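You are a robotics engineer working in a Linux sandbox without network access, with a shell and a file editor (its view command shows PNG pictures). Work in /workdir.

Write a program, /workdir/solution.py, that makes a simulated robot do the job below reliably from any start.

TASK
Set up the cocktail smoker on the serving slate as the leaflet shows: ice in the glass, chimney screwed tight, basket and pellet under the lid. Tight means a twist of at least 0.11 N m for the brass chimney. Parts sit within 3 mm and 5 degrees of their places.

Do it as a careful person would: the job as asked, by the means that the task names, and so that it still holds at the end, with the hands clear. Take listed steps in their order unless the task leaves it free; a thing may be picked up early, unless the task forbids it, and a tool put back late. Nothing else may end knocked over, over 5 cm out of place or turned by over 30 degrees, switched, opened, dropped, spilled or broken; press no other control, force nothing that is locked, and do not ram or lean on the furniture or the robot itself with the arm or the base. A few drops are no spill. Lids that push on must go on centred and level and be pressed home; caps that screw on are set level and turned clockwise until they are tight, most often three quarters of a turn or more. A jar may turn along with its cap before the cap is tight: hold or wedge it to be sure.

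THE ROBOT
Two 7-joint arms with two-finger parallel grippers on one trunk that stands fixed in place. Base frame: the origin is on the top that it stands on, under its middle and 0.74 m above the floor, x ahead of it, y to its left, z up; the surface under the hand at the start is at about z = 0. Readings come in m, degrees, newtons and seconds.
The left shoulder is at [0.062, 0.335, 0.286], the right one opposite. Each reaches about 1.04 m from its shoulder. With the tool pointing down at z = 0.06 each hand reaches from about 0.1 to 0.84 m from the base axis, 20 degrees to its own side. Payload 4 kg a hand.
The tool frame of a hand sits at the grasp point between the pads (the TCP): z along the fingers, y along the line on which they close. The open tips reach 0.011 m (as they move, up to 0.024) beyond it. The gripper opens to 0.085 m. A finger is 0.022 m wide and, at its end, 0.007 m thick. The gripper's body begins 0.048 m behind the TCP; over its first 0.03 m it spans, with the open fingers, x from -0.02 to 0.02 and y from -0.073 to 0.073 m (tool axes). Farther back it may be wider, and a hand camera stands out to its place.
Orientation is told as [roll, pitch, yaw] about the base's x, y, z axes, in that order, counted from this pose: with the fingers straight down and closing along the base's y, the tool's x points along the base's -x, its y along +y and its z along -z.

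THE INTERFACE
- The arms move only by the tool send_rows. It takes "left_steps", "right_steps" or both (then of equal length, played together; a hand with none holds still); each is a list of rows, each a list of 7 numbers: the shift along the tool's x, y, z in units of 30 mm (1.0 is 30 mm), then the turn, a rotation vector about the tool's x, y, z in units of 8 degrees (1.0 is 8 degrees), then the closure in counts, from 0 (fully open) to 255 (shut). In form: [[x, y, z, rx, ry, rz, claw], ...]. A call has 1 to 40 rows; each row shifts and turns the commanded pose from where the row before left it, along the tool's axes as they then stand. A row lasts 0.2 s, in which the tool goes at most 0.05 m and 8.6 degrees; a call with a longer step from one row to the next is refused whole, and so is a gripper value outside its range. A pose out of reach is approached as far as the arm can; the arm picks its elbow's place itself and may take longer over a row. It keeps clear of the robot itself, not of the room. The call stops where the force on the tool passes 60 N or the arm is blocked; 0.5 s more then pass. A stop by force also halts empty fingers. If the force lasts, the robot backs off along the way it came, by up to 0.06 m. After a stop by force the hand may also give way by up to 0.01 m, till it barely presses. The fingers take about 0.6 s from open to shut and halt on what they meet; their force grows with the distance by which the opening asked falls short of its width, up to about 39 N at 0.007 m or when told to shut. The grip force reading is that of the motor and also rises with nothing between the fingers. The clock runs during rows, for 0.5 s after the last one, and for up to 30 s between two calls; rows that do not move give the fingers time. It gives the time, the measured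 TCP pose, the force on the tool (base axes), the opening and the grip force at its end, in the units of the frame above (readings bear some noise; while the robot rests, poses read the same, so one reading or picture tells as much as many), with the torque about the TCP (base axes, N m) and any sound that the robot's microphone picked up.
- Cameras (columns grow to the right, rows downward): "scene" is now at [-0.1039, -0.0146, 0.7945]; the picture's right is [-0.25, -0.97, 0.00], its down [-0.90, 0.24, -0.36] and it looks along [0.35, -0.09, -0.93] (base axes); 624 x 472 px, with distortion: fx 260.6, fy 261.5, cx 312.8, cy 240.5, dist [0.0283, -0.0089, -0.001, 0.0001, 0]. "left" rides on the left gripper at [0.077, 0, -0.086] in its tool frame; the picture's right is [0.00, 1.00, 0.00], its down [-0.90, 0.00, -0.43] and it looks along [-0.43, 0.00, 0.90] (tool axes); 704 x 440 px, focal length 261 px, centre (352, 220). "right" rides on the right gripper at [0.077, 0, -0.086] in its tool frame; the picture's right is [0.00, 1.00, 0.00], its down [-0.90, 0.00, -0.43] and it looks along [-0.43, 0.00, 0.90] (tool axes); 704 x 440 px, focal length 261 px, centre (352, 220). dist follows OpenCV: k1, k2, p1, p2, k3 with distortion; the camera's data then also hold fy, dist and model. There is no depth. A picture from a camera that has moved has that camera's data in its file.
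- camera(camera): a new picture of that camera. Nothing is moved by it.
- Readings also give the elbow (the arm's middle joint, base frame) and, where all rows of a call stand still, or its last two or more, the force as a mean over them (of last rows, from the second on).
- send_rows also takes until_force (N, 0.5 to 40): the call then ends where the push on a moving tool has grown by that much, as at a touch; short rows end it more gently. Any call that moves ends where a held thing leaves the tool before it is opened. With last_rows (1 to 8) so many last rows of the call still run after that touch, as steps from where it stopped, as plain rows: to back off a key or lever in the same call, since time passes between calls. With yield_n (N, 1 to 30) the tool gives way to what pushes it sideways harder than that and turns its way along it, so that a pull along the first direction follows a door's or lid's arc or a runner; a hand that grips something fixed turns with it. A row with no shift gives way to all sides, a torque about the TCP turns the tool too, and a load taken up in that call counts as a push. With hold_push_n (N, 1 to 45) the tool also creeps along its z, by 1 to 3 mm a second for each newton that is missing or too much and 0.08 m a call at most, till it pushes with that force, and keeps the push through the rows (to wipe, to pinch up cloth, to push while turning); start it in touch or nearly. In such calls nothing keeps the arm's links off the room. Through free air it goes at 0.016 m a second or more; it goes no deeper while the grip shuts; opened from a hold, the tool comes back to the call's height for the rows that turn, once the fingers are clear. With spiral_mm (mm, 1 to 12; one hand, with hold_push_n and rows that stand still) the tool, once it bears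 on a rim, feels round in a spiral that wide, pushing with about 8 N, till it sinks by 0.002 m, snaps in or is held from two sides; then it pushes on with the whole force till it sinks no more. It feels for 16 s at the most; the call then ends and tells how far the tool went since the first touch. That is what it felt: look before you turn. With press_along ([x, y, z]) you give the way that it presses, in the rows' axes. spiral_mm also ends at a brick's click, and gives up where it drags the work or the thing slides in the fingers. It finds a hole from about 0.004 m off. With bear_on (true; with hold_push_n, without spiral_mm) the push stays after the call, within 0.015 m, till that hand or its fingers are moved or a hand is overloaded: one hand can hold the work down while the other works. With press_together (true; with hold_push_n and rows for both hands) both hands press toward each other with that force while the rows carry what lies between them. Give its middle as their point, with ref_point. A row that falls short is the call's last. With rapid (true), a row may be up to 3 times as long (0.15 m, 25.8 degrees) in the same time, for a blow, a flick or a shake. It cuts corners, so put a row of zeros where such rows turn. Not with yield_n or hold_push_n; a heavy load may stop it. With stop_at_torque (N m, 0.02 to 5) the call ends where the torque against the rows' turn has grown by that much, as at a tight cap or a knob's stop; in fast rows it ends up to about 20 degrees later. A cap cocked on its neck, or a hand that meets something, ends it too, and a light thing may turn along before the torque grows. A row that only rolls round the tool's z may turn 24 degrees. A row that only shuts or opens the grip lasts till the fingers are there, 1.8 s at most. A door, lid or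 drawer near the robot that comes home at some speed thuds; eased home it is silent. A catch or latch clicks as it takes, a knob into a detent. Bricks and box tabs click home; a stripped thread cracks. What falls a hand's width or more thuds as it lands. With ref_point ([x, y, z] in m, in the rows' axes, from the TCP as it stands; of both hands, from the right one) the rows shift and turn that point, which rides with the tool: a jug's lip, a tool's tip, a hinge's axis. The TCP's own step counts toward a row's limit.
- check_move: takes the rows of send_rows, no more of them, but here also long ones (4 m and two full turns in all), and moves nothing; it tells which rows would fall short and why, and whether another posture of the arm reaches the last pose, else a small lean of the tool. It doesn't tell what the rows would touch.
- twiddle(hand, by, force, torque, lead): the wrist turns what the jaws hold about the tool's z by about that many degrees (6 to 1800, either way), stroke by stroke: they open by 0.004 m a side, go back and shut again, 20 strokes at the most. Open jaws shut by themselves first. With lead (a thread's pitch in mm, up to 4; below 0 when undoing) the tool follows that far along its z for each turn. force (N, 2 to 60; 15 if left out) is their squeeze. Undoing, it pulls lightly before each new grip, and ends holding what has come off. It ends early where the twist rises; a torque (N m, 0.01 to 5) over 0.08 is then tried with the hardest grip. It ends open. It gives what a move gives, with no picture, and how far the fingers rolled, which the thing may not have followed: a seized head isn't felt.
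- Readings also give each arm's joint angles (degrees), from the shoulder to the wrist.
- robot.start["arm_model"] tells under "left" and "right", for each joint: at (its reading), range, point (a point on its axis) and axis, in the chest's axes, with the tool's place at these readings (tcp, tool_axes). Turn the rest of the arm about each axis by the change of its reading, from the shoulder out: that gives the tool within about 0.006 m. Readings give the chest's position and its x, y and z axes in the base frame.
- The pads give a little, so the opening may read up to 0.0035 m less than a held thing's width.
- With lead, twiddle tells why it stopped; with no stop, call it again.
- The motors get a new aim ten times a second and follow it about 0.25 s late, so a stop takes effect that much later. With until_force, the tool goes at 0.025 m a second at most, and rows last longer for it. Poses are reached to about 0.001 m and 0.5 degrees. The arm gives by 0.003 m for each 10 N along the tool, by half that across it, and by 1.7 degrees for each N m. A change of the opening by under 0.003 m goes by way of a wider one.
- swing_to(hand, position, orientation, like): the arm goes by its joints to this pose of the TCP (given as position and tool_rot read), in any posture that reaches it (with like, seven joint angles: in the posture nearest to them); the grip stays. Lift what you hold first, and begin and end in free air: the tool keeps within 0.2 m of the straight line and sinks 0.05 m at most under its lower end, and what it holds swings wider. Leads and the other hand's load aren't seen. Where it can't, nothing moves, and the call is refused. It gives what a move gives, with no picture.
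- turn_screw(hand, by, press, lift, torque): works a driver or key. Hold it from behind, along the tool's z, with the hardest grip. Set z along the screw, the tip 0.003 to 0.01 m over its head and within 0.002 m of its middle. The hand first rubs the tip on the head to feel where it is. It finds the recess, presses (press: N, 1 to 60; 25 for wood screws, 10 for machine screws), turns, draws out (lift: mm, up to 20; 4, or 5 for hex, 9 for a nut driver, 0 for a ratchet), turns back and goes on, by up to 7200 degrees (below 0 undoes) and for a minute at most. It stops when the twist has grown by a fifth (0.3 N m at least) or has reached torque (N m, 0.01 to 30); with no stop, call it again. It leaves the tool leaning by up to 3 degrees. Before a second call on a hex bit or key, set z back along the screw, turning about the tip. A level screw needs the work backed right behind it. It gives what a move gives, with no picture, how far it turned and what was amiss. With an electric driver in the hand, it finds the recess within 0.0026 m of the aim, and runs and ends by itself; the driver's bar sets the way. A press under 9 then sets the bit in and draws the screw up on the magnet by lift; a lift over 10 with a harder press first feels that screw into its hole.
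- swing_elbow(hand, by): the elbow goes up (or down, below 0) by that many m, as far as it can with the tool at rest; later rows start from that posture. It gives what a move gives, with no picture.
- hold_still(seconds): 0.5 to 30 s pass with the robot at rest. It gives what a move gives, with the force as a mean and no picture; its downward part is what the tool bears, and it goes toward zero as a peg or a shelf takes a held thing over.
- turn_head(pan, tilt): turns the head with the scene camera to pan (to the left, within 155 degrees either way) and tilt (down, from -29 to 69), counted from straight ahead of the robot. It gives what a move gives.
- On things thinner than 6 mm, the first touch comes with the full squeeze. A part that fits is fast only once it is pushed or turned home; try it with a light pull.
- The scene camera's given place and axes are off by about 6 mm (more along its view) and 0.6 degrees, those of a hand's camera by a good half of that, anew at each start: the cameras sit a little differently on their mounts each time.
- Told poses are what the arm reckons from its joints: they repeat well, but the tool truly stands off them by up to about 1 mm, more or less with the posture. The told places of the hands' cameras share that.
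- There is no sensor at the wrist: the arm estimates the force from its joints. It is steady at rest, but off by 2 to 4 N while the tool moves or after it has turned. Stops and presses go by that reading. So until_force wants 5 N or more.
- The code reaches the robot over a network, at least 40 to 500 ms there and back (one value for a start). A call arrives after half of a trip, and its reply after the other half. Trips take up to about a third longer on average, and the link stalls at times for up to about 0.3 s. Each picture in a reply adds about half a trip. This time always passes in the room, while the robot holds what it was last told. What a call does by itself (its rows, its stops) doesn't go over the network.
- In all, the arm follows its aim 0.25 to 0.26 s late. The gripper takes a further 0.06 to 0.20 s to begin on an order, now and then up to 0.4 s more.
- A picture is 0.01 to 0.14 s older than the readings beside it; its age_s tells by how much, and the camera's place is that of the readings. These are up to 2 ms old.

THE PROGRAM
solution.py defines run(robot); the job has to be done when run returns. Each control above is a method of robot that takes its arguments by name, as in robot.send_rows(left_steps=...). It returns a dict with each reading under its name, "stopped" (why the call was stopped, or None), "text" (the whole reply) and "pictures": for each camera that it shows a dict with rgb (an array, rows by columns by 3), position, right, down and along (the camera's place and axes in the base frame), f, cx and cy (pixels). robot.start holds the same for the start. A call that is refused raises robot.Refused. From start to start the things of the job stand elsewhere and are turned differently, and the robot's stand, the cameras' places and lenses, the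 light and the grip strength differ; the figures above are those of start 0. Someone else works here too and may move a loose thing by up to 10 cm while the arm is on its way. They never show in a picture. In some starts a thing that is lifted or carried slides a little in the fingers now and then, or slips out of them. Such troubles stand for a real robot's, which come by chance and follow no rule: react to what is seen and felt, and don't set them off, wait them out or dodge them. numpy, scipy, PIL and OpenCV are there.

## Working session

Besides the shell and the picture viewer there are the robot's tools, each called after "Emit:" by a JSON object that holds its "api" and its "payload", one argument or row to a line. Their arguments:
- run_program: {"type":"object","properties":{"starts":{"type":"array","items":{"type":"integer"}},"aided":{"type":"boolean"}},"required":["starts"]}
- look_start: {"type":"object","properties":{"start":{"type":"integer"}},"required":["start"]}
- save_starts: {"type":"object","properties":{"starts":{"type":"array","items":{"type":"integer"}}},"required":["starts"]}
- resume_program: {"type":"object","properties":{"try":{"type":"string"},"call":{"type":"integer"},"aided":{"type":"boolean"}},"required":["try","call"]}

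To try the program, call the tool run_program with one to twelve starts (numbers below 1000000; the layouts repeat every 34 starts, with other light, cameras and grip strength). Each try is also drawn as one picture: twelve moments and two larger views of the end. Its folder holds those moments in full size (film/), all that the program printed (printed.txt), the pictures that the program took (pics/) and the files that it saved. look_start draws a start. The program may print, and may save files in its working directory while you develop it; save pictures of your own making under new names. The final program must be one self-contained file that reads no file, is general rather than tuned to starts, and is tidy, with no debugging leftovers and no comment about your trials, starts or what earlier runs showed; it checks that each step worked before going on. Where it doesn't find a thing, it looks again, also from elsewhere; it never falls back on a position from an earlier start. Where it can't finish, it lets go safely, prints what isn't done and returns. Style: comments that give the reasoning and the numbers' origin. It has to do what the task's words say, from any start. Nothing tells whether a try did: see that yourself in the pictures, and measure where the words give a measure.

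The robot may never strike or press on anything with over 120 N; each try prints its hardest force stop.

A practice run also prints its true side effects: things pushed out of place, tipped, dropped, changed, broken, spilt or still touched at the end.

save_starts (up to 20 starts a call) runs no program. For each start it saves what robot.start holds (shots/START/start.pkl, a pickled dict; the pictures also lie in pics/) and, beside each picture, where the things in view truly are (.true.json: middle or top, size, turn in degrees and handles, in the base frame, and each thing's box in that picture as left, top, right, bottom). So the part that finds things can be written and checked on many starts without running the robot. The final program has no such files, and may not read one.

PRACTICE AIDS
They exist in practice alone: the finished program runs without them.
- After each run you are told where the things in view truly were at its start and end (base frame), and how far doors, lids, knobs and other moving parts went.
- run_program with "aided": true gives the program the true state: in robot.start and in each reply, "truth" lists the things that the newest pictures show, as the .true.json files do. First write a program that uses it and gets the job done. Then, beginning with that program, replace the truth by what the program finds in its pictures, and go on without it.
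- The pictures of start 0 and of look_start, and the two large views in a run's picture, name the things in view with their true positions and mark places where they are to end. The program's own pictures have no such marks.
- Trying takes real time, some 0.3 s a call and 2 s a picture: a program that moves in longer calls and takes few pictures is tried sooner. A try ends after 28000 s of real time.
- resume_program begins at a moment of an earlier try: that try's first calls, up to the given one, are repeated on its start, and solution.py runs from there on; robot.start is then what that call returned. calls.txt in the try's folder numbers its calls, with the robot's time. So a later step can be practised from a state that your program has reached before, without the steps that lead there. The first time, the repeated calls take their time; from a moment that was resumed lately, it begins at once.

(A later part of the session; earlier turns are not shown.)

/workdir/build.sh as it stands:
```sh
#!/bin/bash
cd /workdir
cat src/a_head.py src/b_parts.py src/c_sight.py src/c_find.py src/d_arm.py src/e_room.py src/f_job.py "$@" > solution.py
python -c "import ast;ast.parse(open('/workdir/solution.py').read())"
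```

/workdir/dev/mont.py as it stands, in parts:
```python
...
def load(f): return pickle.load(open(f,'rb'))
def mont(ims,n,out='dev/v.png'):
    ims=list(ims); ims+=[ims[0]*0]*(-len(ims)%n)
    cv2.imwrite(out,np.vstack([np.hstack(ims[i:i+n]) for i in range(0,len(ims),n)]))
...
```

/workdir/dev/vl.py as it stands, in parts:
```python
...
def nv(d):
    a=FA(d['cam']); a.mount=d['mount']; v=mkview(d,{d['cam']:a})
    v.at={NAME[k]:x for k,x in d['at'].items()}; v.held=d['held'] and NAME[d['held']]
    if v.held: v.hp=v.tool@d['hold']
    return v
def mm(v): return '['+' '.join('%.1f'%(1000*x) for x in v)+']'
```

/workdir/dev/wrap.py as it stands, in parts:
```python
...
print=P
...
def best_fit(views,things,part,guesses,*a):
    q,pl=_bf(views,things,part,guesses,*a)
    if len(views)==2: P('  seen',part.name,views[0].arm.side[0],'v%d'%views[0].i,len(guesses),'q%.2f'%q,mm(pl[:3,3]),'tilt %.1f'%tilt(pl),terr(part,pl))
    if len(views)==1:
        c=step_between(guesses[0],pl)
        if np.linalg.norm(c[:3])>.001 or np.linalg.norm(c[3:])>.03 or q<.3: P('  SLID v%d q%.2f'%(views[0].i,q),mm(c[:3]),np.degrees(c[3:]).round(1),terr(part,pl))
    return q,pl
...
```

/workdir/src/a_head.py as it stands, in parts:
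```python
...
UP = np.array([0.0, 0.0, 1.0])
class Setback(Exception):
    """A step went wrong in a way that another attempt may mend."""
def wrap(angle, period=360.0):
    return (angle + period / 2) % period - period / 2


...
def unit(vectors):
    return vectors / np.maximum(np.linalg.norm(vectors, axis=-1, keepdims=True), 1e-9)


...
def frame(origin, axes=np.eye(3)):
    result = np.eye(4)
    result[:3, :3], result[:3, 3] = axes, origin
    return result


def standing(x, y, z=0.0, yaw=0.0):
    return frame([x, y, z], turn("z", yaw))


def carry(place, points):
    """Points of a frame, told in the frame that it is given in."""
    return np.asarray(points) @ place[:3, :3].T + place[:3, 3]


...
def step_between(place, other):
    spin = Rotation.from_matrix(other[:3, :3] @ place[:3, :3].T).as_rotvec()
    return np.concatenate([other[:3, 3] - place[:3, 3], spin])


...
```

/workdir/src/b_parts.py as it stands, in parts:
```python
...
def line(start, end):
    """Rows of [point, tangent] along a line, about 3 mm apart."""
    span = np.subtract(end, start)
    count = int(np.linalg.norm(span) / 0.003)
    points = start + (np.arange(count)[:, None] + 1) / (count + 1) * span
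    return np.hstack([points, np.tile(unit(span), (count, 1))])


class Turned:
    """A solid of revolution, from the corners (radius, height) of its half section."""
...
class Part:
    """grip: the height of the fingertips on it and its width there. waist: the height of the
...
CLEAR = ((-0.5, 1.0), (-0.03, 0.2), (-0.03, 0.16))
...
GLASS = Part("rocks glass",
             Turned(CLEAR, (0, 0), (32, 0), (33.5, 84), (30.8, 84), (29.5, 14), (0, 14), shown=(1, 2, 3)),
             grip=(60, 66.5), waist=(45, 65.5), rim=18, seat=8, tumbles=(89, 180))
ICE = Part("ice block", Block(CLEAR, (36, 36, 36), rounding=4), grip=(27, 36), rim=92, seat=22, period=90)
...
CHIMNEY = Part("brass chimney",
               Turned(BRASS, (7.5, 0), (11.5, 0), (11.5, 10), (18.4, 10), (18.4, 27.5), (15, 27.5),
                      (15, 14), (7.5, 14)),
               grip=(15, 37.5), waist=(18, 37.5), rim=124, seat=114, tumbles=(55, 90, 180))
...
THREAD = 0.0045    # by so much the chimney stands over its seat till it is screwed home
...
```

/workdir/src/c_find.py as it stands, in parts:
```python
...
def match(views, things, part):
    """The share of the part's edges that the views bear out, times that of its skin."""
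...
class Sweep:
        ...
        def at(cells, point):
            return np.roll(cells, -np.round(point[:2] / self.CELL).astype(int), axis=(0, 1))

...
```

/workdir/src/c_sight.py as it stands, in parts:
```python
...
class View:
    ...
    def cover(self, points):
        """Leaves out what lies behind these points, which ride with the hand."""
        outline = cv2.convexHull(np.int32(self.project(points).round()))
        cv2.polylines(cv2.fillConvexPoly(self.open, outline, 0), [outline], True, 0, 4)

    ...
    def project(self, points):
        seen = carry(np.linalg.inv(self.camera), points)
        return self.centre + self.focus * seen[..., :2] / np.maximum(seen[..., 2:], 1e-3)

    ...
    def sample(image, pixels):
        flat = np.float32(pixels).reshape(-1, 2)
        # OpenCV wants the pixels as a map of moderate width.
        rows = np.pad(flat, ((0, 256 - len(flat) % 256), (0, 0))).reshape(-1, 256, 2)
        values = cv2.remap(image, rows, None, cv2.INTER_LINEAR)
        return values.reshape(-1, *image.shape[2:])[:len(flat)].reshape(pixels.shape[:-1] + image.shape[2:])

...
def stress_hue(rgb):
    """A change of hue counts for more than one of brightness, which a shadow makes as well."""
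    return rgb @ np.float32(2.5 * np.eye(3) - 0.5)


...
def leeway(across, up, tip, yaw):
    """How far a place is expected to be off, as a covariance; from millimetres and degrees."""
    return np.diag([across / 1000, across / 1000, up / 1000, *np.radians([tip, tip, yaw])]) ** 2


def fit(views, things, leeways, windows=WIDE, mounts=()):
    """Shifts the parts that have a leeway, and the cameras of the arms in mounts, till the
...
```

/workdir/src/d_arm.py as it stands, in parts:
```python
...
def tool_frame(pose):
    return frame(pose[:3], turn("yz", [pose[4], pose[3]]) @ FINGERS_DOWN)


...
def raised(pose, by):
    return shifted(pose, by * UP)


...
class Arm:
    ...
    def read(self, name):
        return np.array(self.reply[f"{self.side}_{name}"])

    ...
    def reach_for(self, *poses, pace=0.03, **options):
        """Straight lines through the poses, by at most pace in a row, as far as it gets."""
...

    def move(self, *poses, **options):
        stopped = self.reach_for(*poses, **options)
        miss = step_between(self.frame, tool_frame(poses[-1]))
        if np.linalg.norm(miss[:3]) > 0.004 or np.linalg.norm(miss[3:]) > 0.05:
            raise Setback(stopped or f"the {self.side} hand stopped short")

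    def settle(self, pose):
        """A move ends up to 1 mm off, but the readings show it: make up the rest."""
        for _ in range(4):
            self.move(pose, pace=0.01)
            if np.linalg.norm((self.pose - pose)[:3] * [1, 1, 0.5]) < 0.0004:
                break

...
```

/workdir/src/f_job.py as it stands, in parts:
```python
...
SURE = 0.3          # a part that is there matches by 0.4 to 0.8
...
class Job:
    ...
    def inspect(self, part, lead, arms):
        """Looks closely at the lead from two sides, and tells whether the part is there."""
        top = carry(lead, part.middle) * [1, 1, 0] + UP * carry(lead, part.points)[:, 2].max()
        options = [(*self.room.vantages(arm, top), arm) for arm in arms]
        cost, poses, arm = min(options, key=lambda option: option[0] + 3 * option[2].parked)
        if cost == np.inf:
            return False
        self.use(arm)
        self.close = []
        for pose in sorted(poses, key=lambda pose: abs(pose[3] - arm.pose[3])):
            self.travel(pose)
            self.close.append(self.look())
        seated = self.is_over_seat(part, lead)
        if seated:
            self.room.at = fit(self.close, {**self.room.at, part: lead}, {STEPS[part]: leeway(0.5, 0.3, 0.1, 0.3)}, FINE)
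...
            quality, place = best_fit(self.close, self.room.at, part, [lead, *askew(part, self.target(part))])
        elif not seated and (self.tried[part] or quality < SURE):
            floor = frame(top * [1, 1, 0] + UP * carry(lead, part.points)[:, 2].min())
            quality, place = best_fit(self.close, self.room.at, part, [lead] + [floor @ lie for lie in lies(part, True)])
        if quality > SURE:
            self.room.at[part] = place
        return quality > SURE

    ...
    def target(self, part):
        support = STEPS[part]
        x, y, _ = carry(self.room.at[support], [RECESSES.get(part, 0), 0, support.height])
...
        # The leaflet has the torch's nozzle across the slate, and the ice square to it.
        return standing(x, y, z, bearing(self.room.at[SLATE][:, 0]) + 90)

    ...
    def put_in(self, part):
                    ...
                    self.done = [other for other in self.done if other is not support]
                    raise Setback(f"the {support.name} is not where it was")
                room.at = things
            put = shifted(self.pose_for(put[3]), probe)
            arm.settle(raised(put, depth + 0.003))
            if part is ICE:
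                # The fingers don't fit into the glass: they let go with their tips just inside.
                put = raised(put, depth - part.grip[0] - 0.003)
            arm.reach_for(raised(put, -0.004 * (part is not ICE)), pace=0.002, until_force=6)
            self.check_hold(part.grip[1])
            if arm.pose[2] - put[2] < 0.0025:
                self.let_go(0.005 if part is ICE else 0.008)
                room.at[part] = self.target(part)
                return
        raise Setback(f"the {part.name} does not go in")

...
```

View /workdir/dev/v.png

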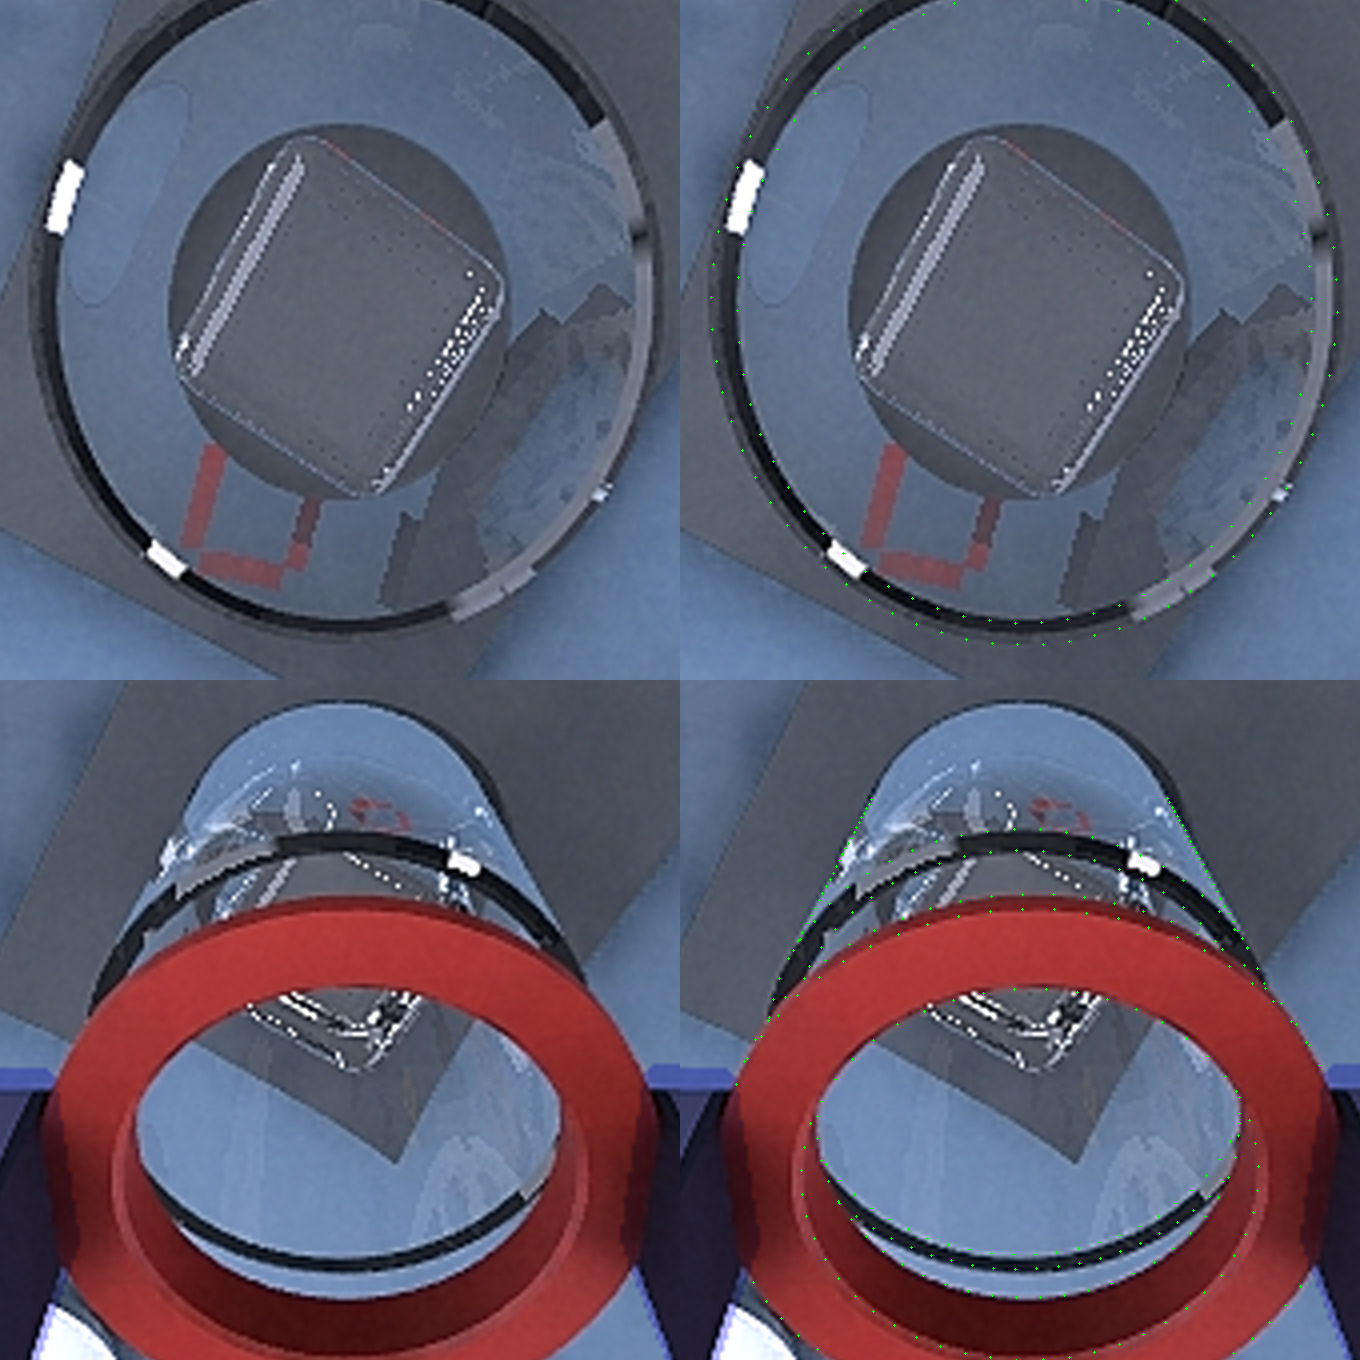

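```bash
cd /workdir; export OMP_NUM_THREADS=1; cat > dev/t21.py <<'E'
from vl import *
# (r,z) plane edge evidence for a part, from given views
def rz(views,place,part,occ,R,Z):
    acc=np.zeros((len(Z),len(R))); n=np.zeros_like(acc)+1e-6
    A=np.radians(np.arange(0,360,4))
    for v in views:
        for a in A:
            o=np.array([np.cos(a),np.sin(a),0]); t=np.cross(UP,o)
            X=carry(place,R[None,:,None]*o+Z[:,None,None]*UP)
            p=v.project(X); q=unit(v.project(X+1e-4*(place[:3,:3]@t))-p)[...,::-1]*[1,-1]
            c=np.linalg.norm(stress_hue(v.sample(v.rgb,p+.5*q)-v.sample(v.rgb,p-.5*q)),axis=-1)
            ok=v.sample(v.open,p)>0
            acc+=ok*np.minimum(c,.25); n+=ok
    return acc/n
def show(E,R,Z,part):
    im=cv2.applyColorMap(np.uint8(np.clip((E-E.min())/(E.max()-E.min()),0,1)*255),cv2.COLORMAP_TURBO)
    k=4; im=cv2.resize(im,None,fx=k,fy=k)[::-1].copy(); s=k/(R[1]-R[0])
    f=lambda r,z:(int((r-R[0])*s+k/2),int(im.shape[0]-(z-Z[0])*s-k/2))
    for (a,b) in part.solids[0].sides: cv2.line(im,f(*a),f(*b),(255,255,255),1)
    pk=np.argwhere((E==ndimage.maximum_filter(E,5))&(E>.5*E.max()))
    print([(round(R[j]*1e3,1).item(),round(Z[i]*1e3,1).item(),round(E[i,j],2).item()) for i,j in pk if 0<i<len(Z)-1])
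    return im
if __name__=='__main__':
    L=load('runs/019_start0/log.pkl'); ims=[]
    R=np.arange(.026,.037,.0001); Z=np.arange(.078,.089,.0001)
    for I,z in (((15,16,17),0),((21,22),.008),((27,28,29,30),.008),((35,36,37),.008)):
        V=[nv(L[i]) for i in I]
        for v in V:
            if v.held: v.cover(carry(v.hp,v.held.points))
        pl=nv(L[I[-1]+(I[0]!=15)]).at[GLASS].copy(); pl=pl@frame([0,0,z-.0004-pl[2,3]])
        ims.append(show(rz(V,pl,GLASS,{},R,Z),R,Z,GLASS))
    mont(ims,4)
E
python dev/t21.py; sed -n '222,240p' runs/019_start0/calls.txt | tr '\n' ';'
```

```text
[(32.8, 80.9, 0.21), (31.0, 83.2, 0.22), (30.3, 84.2, 0.23), (33.5, 84.2, 0.21), (30.4, 84.5, 0.23), (31.9, 86.0, 0.22), (31.3, 87.2, 0.22)]
[(33.2, 80.3, 0.19), (31.1, 83.1, 0.2), (30.8, 83.7, 0.2), (33.1, 83.7, 0.19), (30.4, 84.3, 0.2), (31.6, 86.5, 0.19), (31.2, 87.5, 0.19)]
[(32.7, 80.5, 0.17), (31.4, 82.6, 0.19), (33.2, 83.3, 0.17), (30.5, 84.4, 0.18), (31.2, 87.0, 0.19)]
[(32.2, 78.1, 0.17), (29.5, 78.3, 0.1), (34.2, 78.5, 0.15), (32.6, 79.1, 0.16), (32.9, 80.3, 0.16), (33.4, 81.7, 0.19), (30.7, 81.9, 0.17), (30.6, 82.3, 0.17), (30.1, 84.2, 0.13), (31.2, 84.8, 0.19), (29.8, 85.1, 0.13), (29.7, 85.6, 0.12), (29.5, 86.2, 0.12), (29.3, 86.8, 0.12), (30.6, 86.9, 0.16), (32.1, 87.3, 0.18), (30.4, 87.7, 0.16), (28.9, 88.1, 0.12), (30.3, 88.2, 0.17), (28.8, 88.5, 0.12)]
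222 535.3 s send_rows;223 535.7 s camera;224 538.8 s send_rows;225 539.1 s camera;226 542.3 s send_rows;227 542.6 s camera;228 546.9 s send_rows;229 547.2 s camera;230 550.7 s send_rows;231 551.0 s camera;232 552.2 s send_rows;233 555.2 s swing_to;234 558.7 s swing_to;235 562.2 s swing_to;236 564.6 s send_rows;237 564.9 s camera;238 567.6 s send_rows;239 567.9 s camera;240 570.7 s send_rows;
```

View /workdir/dev/v.png

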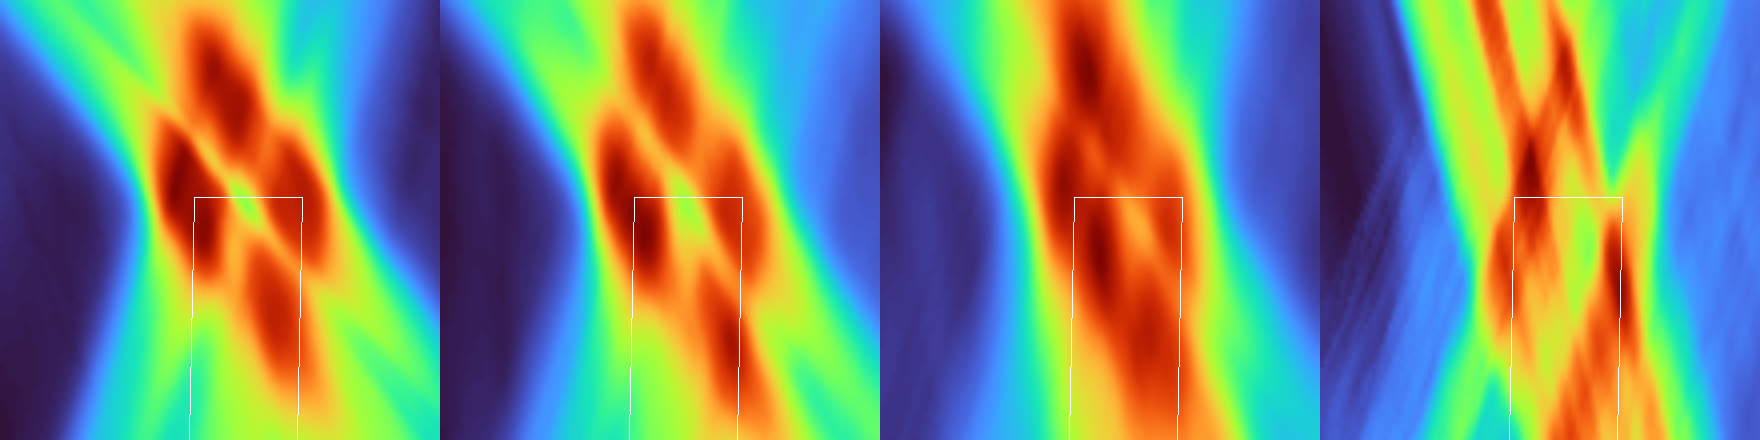

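```bash
cd /workdir; export OMP_NUM_THREADS=1; cat > dev/t22.py <<'E'
from vl import *
L=load('runs/019_start0/log.pkl'); S=[]
for I,z in (((15,16,17),0),((21,22),.008),((27,28),.008),((29,30),.008),((35,36),.008)):
    V=[nv(L[i]) for i in I]
    for v in V:
        if v.held: v.cover(carry(v.hp,v.held.points))
    at=nv(L[I[-1]+(I[0]!=15)]).at; pl=at.pop(GLASS); S.append((V,at,standing(*pl[:2,3],z),z))
for zs,zp,rb in ((82.5,84,29),(83,84,29),(83.5,85,29),(84,85,29),(82,84,29),(82.5,84,28.5),(82.5,84,29.5),(82.5,84,28)):
    G=Part('g',Turned(CLEAR,(0,0),(32,0),(33.5,zs),(32,zp),(30.5,zs),(rb,14),(0,14),shown=(1,2,3,4,5))); out=''
    for V,at,pl,z in S:
        t=fit(V,{**at,G:pl},{G:leeway(2,1,.05,1)})
        out+=' %.2f'%match(V,t,G)+mm((carry(t[G],UP*.084)-[0,0,z+.084]-([.308,-.068,0] if z else [.145,.086,0])))
    print(zs,zp,rb,out)
E
python dev/t22.py;  sed -n '240,256p' runs/019_start0/calls.txt | tr '\n' ';'; sed -n '180,212p' runs/019_start0/calls.txt | tr '\n' ';'
```

```text
82.5 84 29  0.55[-0.2 0.3 1.2] 0.59[-0.1 -0.3 1.2] 0.50[-0.4 -0.7 -2.0] 0.63[-0.7 0.6 1.1] 0.56[-0.1 0.2 -1.2]
83 84 29  0.54[-0.2 0.3 0.8] 0.59[-0.1 -0.3 0.8] 0.50[-0.4 -0.7 -2.4] 0.62[-0.7 0.6 0.8] 0.56[-0.2 0.3 -1.6]
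83.5 85 29  0.55[-0.2 0.3 0.2] 0.60[-0.1 -0.3 0.3] 0.50[-0.4 -0.6 -2.6] 0.64[-0.7 0.6 0.2] 0.56[-0.1 0.2 -1.9]
84 85 29  0.54[-0.2 0.3 -0.2] 0.60[-0.1 -0.3 -0.1] 0.51[-0.4 -0.7 -3.2] 0.62[-0.7 0.6 -0.2] 0.57[-0.1 0.2 -2.5]
82 84 29  0.54[-0.2 0.3 1.5] 0.58[-0.0 -0.3 1.6] 0.49[-0.3 -0.6 -1.3] 0.63[-0.7 0.6 1.5] 0.56[-0.1 0.2 -0.6]
82.5 84 28.5  0.56[-0.2 0.3 1.2] 0.61[-0.1 -0.3 1.3] 0.50[-0.3 -0.5 -1.0] 0.65[-0.7 0.6 1.2] 0.55[-0.0 0.1 -0.6]
82.5 84 29.5  0.54[-0.2 0.3 1.2] 0.57[-0.1 -0.3 1.2] 0.46[-0.5 -0.8 -2.3] 0.63[-0.7 0.6 1.2] 0.54[-0.2 0.3 -1.5]
82.5 84 28  0.56[-0.2 0.3 1.2] 0.62[-0.1 -0.3 1.4] 0.53[-0.1 -0.3 0.3] 0.64[-0.7 0.6 1.2] 0.63[0.2 -0.2 0.4]
240 570.7 s send_rows;241 571.0 s camera;242 574.5 s send_rows;243 574.8 s camera;244 585.0 s send_rows;245 589.2 s swing_to;246 594.1 s send_rows;247 594.4 s camera;248 600.5 s send_rows;249 600.8 s camera;250 604.3 s send_rows;251 609.6 s swing_to;252 609.9 s check_move;253 611.3 s send_rows;254 620.0 s send_rows;255 620.3 s camera;256 622.5 s send_rows;180 432.7 s camera;181 438.5 s send_rows;182 438.8 s camera;183 441.7 s send_rows;184 444.9 s swing_to;185 450.6 s send_rows;186 450.9 s camera;187 452.1 s send_rows;188 454.1 s send_rows;189 456.3 s send_rows;190 459.0 s swing_to;191 460.0 s send_rows;192 462.3 s send_rows;193 462.6 s camera;194 465.4 s send_rows;195 465.7 s camera;196 468.2 s send_rows;197 468.5 s camera;198 472.1 s send_rows;199 472.3 s camera;200 473.5 s send_rows;201 477.6 s swing_to;202 481.1 s swing_to;203 484.6 s swing_to;204 486.8 s send_rows;205 487.1 s camera;206 491.0 s send_rows;207 491.3 s camera;208 493.9 s send_rows;209 494.1 s camera;210 497.7 s send_rows;211 498.0 s camera;212 502.3 s send_rows;
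```

```bash
cd /workdir; cat > solution.py <<'E'
def run(robot):
    print(robot.start['text'][:1500])
E
```

```text
(no output)
```

Emit:
{"api": "resume_program", "payload": {
  "try": "019_start0",
  "call": 216
}}

```text
start 0: the program ran to its end; ended at 524 s after 0 calls; force stops 0; side effects: none; picture: runs/020_start0/film.png
truly, at the start (base frame, m): serving slate middle [0.304, -0.097, 0.009], turned -96.0 degrees; rocks glass middle [0.145, 0.086, 0.042], turned -87.0 degrees; ice block middle [0.412, 0.135, 0.018], turned 158.0 degrees; rim seal middle [0.168, -0.161, 0.006], turned 35.0 degrees; smoke top middle [0.425, 0.045, 0.018], turned -90.0 degrees; mesh basket middle [0.219, 0.07, 0.012], turned -167.0 degrees; wood pellet middle [0.258, -0.293, 0.016], turned -129.0 degrees; snuffer lid middle [0.434, -0.062, 0.035], turned -76.0 degrees; bar torch middle [0.409, -0.317, 0.054], turned -111.0 degrees; brass chimney middle [0.425, -0.186, 0.014], turned 18.0 degrees; smoker leaflet middle [0.579, -0.075, 0.133], turned -90.0 degrees; ice dish middle [0.33, 0.105, 0.005], turned -90.0 degrees; thumb nut middle [0.34, 0.215, 0.01], turned -90.0 degrees; button plate middle [0.425, 0.28, 0.014], turned -90.0 degrees; plate rest middle [0.425, 0.28, 0.006], turned -90.0 degrees; thumb nut middle [0.285, 0.215, 0.01], turned -90.0 degrees
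truly, at the end (base frame, m): serving slate middle [0.304, -0.097, 0.009], turned -96.0 degrees; rocks glass middle [0.307, -0.068, 0.05], turned -124.0 degrees; ice block middle [0.308, -0.068, 0.04], turned 172.0 degrees; rim seal middle [0.307, -0.068, 0.091], turned 60.0 degrees; smoke top middle [0.428, 0.104, 0.018], turned -91.0 degrees; mesh basket middle [0.219, 0.07, 0.012], turned -167.0 degrees; wood pellet middle [0.258, -0.293, 0.016], turned -129.0 degrees; snuffer lid middle [0.434, -0.062, 0.035], turned -76.0 degrees; bar torch middle [0.409, -0.317, 0.054], turned -111.0 degrees; brass chimney middle [0.425, -0.186, 0.014], turned 18.0 degrees; ice dish middle [0.33, 0.105, 0.005], turned -90.0 degrees; thumb nut middle [0.34, 0.215, 0.01], turned -90.0 degrees; button plate middle [0.425, 0.28, 0.014], turned -90.0 degrees; plate rest middle [0.425, 0.28, 0.006], turned -90.0 degrees; thumb nut middle [0.285, 0.215, 0.01], turned -90.0 degrees; smoker leaflet middle [0.579, -0.075, 0.133], turned -90.0 degrees
time_s: 523.6
left_position: [0.2202, 0.8798, 0.35]
left_tool_rot: [0.1, 0.2, -105.2]
left_force: [-1.1, -0.2, -1.5]
left_moment: [0.02, -0.28, -0.03]
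left_grip_width: 0.0853
left_grasp_force: 0.0
left_joint angles: [-73.5, 38.1, 1.0, 44.0, -0.7, 97.6, -0.6]
left_elbow: [0.1289, 0.5811, 0.617]
right_position: [0.4258, 0.1042, 0.0817]
right_tool_rot: [-0.1, -0.4, -149.8]
right_force: [-1.0, -0.9, -1.1]
right_moment: [-0.05, -0.21, 0.03]
right_grip_width: 0.0853
right_grasp_force: 0.1
right_joint angles: [38.2, 49.9, -21.9, 76.4, 19.4, 57.7, -33.2]
right_elbow: [0.3151, -0.1371, 0.559]
right joints allow a turn about the tool's z of: [190.0, -240.0]
chest position: [0.0, 0.0001, 0.286]
chest axes: [[1.0, 0.0, 0.0], [0.0, 1.0, 0.0], [0.0, 0.0, 1.0]]
head pan, tilt: [-14.6, 68.8]
```

```bash
cd /workdir; cat > dev/ed.py <<'E'
def sub(f,a,b):
    f='/workdir/'+f; s=open(f).read(); assert s.count(a)==1,(f,a,s.count(a)); open(f,'w').write(s.replace(a,b))
def between(f,a,z,b):
    f='/workdir/'+f; s=open(f).read(); i=s.index(a); j=s.index(z,i); open(f,'w').write(s[:i]+b+s[j:])
E
cd dev; python - <<'E'
from ed import *
between('src/d_arm.py','    def move(self','    def settle','''    def move(self, *poses, pace=0.03):
        """Goes through the poses, and makes up what a quick move ends off by."""
        for path in (poses, poses[-1:]):
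            stopped = self.reach_for(*path, pace=pace)
            miss = np.linalg.norm(step_between(self.frame, tool_frame(poses[-1])) * [1, 1, 1, 0.1, 0.1, 0.1])
            if stopped or miss > 0.03:
                break
            if miss < 0.004:
                return
        raise Setback(stopped or f"the {self.side} hand stopped {1000 * miss:.0f} mm short")

''')
sub('src/b_parts.py','''Turned(CLEAR, (0, 0), (32, 0), (33.5, 84), (30.8, 84), (29.5, 14), (0, 14), shown=(1, 2, 3)),''','''Turned(CLEAR, (0, 0), (32, 0), (33.5, 83), (32, 84.5), (30.5, 83), (27.8, 14), (0, 14)),''')
sub('src/f_job.py','z = self.room.at[support][2, 3] - support.seat + part.seat + THREAD * (part is CHIMNEY)','z = part.seat + THREAD * (part is CHIMNEY)')
sub('src/f_job.py','''        quality, place = best_fit(self.close, self.room.at, part, [lead])
''','''        quality, place = best_fit(self.close, self.room.at, part, [lead], leeway(3, 1 if seated else 0.05, 1, 10))
''')
sub('src/f_job.py','raised(put, -0.004 * (part is not ICE))','raised(put, -0.005 * (part is not ICE))')
sub('src/f_job.py','if seated and quality < 1.5 * SURE:','if seated and quality < 1.3 * SURE:')
sub('dev/wrap.py',"or np.linalg.norm(c[3:])>.03 or","or np.linalg.norm(c[3:6 if part.period else 5])>.03 or")
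E
cd ..; ./build.sh dev/wrap.py
```

```text
(no output)
```

Emit:
{"api": "run_program", "payload": {
  "starts": [2,3,10,13],
  "aided": true
}}

```text
start 2: the program ran to its end; ended at 842 s after 359 calls; force stops 0; side effects: none; picture: runs/021_start2/film.png
truly, at the start (base frame, m): serving slate middle [0.352, -0.153, 0.009], turned -83.0 degrees; rocks glass middle [0.257, 0.14, 0.042], turned -81.0 degrees; ice block middle [0.221, 0.014, 0.018], turned 107.0 degrees; rim seal middle [0.182, -0.332, 0.006], turned -10.0 degrees; smoke top middle [0.158, -0.131, 0.018], turned 77.0 degrees; mesh basket middle [0.163, -0.006, 0.012], turned -69.0 degrees; wood pellet middle [0.465, -0.04, 0.016], turned -160.0 degrees; snuffer lid middle [0.472, -0.186, 0.035], turned 20.0 degrees; bar torch middle [0.387, -0.299, 0.054], turned 143.0 degrees; brass chimney middle [0.351, -0.406, 0.014], turned 131.0 degrees; smoker leaflet middle [0.629, -0.125, 0.133], turned -90.0 degrees; ice dish middle [0.38, 0.055, 0.005], turned -90.0 degrees; thumb nut middle [0.39, 0.165, 0.01], turned -90.0 degrees; button plate middle [0.475, 0.23, 0.014], turned -90.0 degrees; plate rest middle [0.475, 0.23, 0.006], turned -90.0 degrees; thumb nut middle [0.335, 0.165, 0.01], turned -90.0 degrees
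truly, at the end (base frame, m): serving slate middle [0.352, -0.153, 0.009], turned -83.0 degrees; rocks glass middle [0.257, 0.14, 0.042], turned -81.0 degrees; ice block middle [0.221, 0.014, 0.018], turned 107.0 degrees; rim seal middle [0.182, -0.332, 0.006], turned -10.0 degrees; smoke top middle [0.158, -0.131, 0.018], turned 77.0 degrees; mesh basket middle [0.163, -0.006, 0.012], turned -69.0 degrees; wood pellet middle [0.465, -0.04, 0.016], turned -160.0 degrees; snuffer lid middle [0.472, -0.186, 0.035], turned 20.0 degrees; bar torch middle [0.387, -0.299, 0.054], turned 143.0 degrees; brass chimney middle [0.351, -0.406, 0.014], turned 131.0 degrees
rocks glass: the serving slate is not in sight; looking again
rocks glass: the serving slate is not in sight; looking again
rocks glass: the serving slate is not in sight; looking again
rocks glass: the serving slate is not in sight; looking again
rocks glass: the serving slate is not in sight; looking again
rocks glass: the serving slate is not in sight; looking again
rocks glass: the serving slate is not in sight; looking again
rocks glass: the serving slate is not in sight; looking again
rocks glass: the serving slate is not in sight; looking again
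rocks glass: the serving slate is not in sight; looking again
rocks glass: the serving slate is not in sight; looking again
rocks glass: the serving slate is not in sight; looking again
rocks glass: the serving slate is not in sight; looking again
rocks glass: the serving slate is not in sight; looking again
Not done: rocks glass, ice block, rim seal, smoke top, brass chimney, mesh basket, wood pe
cpu 106 pics 126

start 3: the program ran to its end; ended at 1139 s after 489 calls; force stops 0; side effects: none; picture: runs/021_start3/film.png
truly, at the start (base frame, m): serving slate middle [0.285, -0.151, 0.009], turned -77.0 degrees; rocks glass middle [0.231, 0.035, 0.042], turned -88.0 degrees; ice block middle [0.038, -0.125, 0.018], turned 24.0 degrees; rim seal middle [0.144, -0.163, 0.006], turned 79.0 degrees; smoke top middle [0.425, -0.055, 0.018], turned -90.0 degrees; mesh basket middle [0.41, -0.223, 0.012], turned -77.0 degrees; wood pellet middle [0.182, -0.231, 0.016], turned -178.0 degrees; snuffer lid middle [0.282, -0.351, 0.035], turned 48.0 degrees; bar torch middle [0.372, -0.307, 0.054], turned 119.0 degrees; brass chimney middle [0.175, -0.369, 0.014], turned -1.0 degrees; smoker leaflet middle [0.579, -0.175, 0.133], turned -90.0 degrees; ice dish middle [0.33, 0.005, 0.005], turned -90.0 degrees; thumb nut middle [0.34, 0.115, 0.01], turned -90.0 degrees; button plate middle [0.425, 0.18, 0.014], turned -90.0 degrees; plate rest middle [0.425, 0.18, 0.006], turned -90.0 degrees; thumb nut middle [0.285, 0.115, 0.01], turned -90.0 degrees
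truly, at the end (base frame, m): serving slate middle [0.285, -0.152, 0.009], turned -77.0 degrees; rocks glass middle [0.28, -0.126, 0.05], turned -98.0 degrees; smoke top middle [0.279, -0.127, 0.106], turned -13.0 degrees; snuffer lid middle [0.279, -0.128, 0.159], turned 35.0 degrees; bar torch middle [0.308, -0.207, 0.062], turned 13.0 degrees
rocks glass: the rocks glass is not found; looking again
The smoker is set up.
cpu 69 pics 100

start 10: the program ran to its end; ended at 1394 s after 658 calls; force stops 0; side effects: none; picture: runs/021_start10/film.png
truly, at the start (base frame, m): serving slate middle [0.233, -0.252, 0.009], turned -89.0 degrees; rocks glass middle [0.155, 0.039, 0.042], turned 111.0 degrees; ice block middle [0.27, -0.054, 0.022], turned -88.0 degrees; rim seal middle [0.105, -0.12, 0.006], turned 94.0 degrees; smoke top middle [0.372, -0.081, 0.018], turned -88.0 degrees; mesh basket middle [0.366, -0.309, 0.012], turned 24.0 degrees; wood pellet middle [0.046, -0.253, 0.016], turned 69.0 degrees; snuffer lid middle [0.363, -0.186, 0.035], turned 11.0 degrees; bar torch middle [0.194, -0.436, 0.054], turned 24.0 degrees; brass chimney middle [0.108, -0.241, 0.014], turned 48.0 degrees; smoker leaflet middle [0.531, -0.226, 0.133], turned -90.0 degrees; soda gun leaflet middle [0.529, 0.28, 0.133], turned -90.0 degrees; button plate middle [0.375, 0.13, 0.014], turned -90.0 degrees; plate rest middle [0.375, 0.13, 0.006], turned -90.0 degrees; thumb nut middle [0.29, 0.065, 0.01], turned -90.0 degrees; ice dish middle [0.27, -0.054, 0.005], turned -100.0 degrees
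truly, at the end (base frame, m): serving slate middle [0.234, -0.252, 0.009], turned -89.0 degrees; rocks glass middle [0.234, -0.225, 0.05], turned 127.0 degrees; smoke top middle [0.236, -0.225, 0.106], turned -108.0 degrees; snuffer lid middle [0.236, -0.225, 0.159], turned -4.0 degrees; bar torch middle [0.244, -0.31, 0.062], turned 0.0 degrees
rocks glass: the serving slate is not in sight; looking again
rocks glass: the serving slate is not in sight; looking again
rocks glass: the serving slate is not in sight; looking again
rocks glass: the serving slate is not in sight; looking again
smoke top: the smoke top is not where it was; looking again
The smoker is set up.
cpu 88 pics 136

start 13: the program ran to its end; ended at 756 s after 359 calls; force stops 0; side effects: none; picture: runs/021_start13/film.png
truly, at the start (base frame, m): serving slate middle [0.353, -0.119, 0.009], turned -91.0 degrees; rocks glass middle [0.114, 0.046, 0.042], turned 25.0 degrees; ice block middle [0.541, 0.123, 0.018], turned -171.0 degrees; rim seal middle [0.274, 0.061, 0.006], turned -152.0 degrees; smoke top middle [0.475, -0.005, 0.018], turned -90.0 degrees; mesh basket middle [0.431, -0.348, 0.012], turned -54.0 degrees; wood pellet middle [0.488, -0.29, 0.016], turned -147.0 degrees; snuffer lid middle [0.368, -0.28, 0.035], turned 22.0 degrees; bar torch middle [0.128, -0.066, 0.054], turned -165.0 degrees; brass chimney middle [0.159, -0.141, 0.014], turned 157.0 degrees; smoker leaflet middle [0.629, -0.125, 0.133], turned -90.0 degrees; ice dish middle [0.38, 0.055, 0.005], turned -90.0 degrees; button plate middle [0.475, 0.23, 0.014], turned -90.0 degrees; thumb nut middle [0.39, 0.165, 0.01], turned -90.0 degrees; plate rest middle [0.475, 0.23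, 0.006], turned -90.0 degrees; thumb nut middle [0.335, 0.165, 0.01], turned -90.0 degrees
truly, at the end (base frame, m): serving slate middle [0.353, -0.119, 0.009], turned -91.0 degrees; rocks glass middle [0.114, 0.046, 0.042], turned 25.0 degrees; ice block middle [0.541, 0.123, 0.018], turned -171.0 degrees; rim seal middle [0.274, 0.061, 0.006], turned -152.0 degrees; smoke top middle [0.475, -0.005, 0.018], turned -90.0 degrees; mesh basket middle [0.431, -0.348, 0.012], turned -54.0 degrees; wood pellet middle [0.488, -0.29, 0.016], turned -147.0 degrees; snuffer lid middle [0.368, -0.28, 0.035], turned 22.0 degrees; bar torch middle [0.128, -0.066, 0.054], turned -165.0 degrees; brass chimney middle [0.159, -0.141, 0.014], turned 157.0 degrees
rocks glass: the serving slate is not in sight; looking again
rocks glass: the serving slate is not in sight; looking again
rocks glass: the serving slate is not in sight; looking again
rocks glass: the serving slate is not in sight; looking again
rocks glass: the serving slate is not in sight; looking again
rocks glass: the serving slate is not in sight; looking again
rocks glass: the serving slate is not in sight; looking again
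rocks glass: the serving slate is not in sight; looking again
rocks glass: the serving slate is not in sight; looking again
rocks glass: the serving slate is not in sight; looking again
rocks glass: the serving slate is not in sight; looking again
rocks glass: the serving slate is not in sight; looking again
rocks glass: the serving slate is not in sight; looking again
rocks glass: the serving slate is not in sight; looking again
Not done: rocks glass, ice block, rim seal, smoke top, brass chimney, mesh basket, wood pe
cpu 104 pics 126
```

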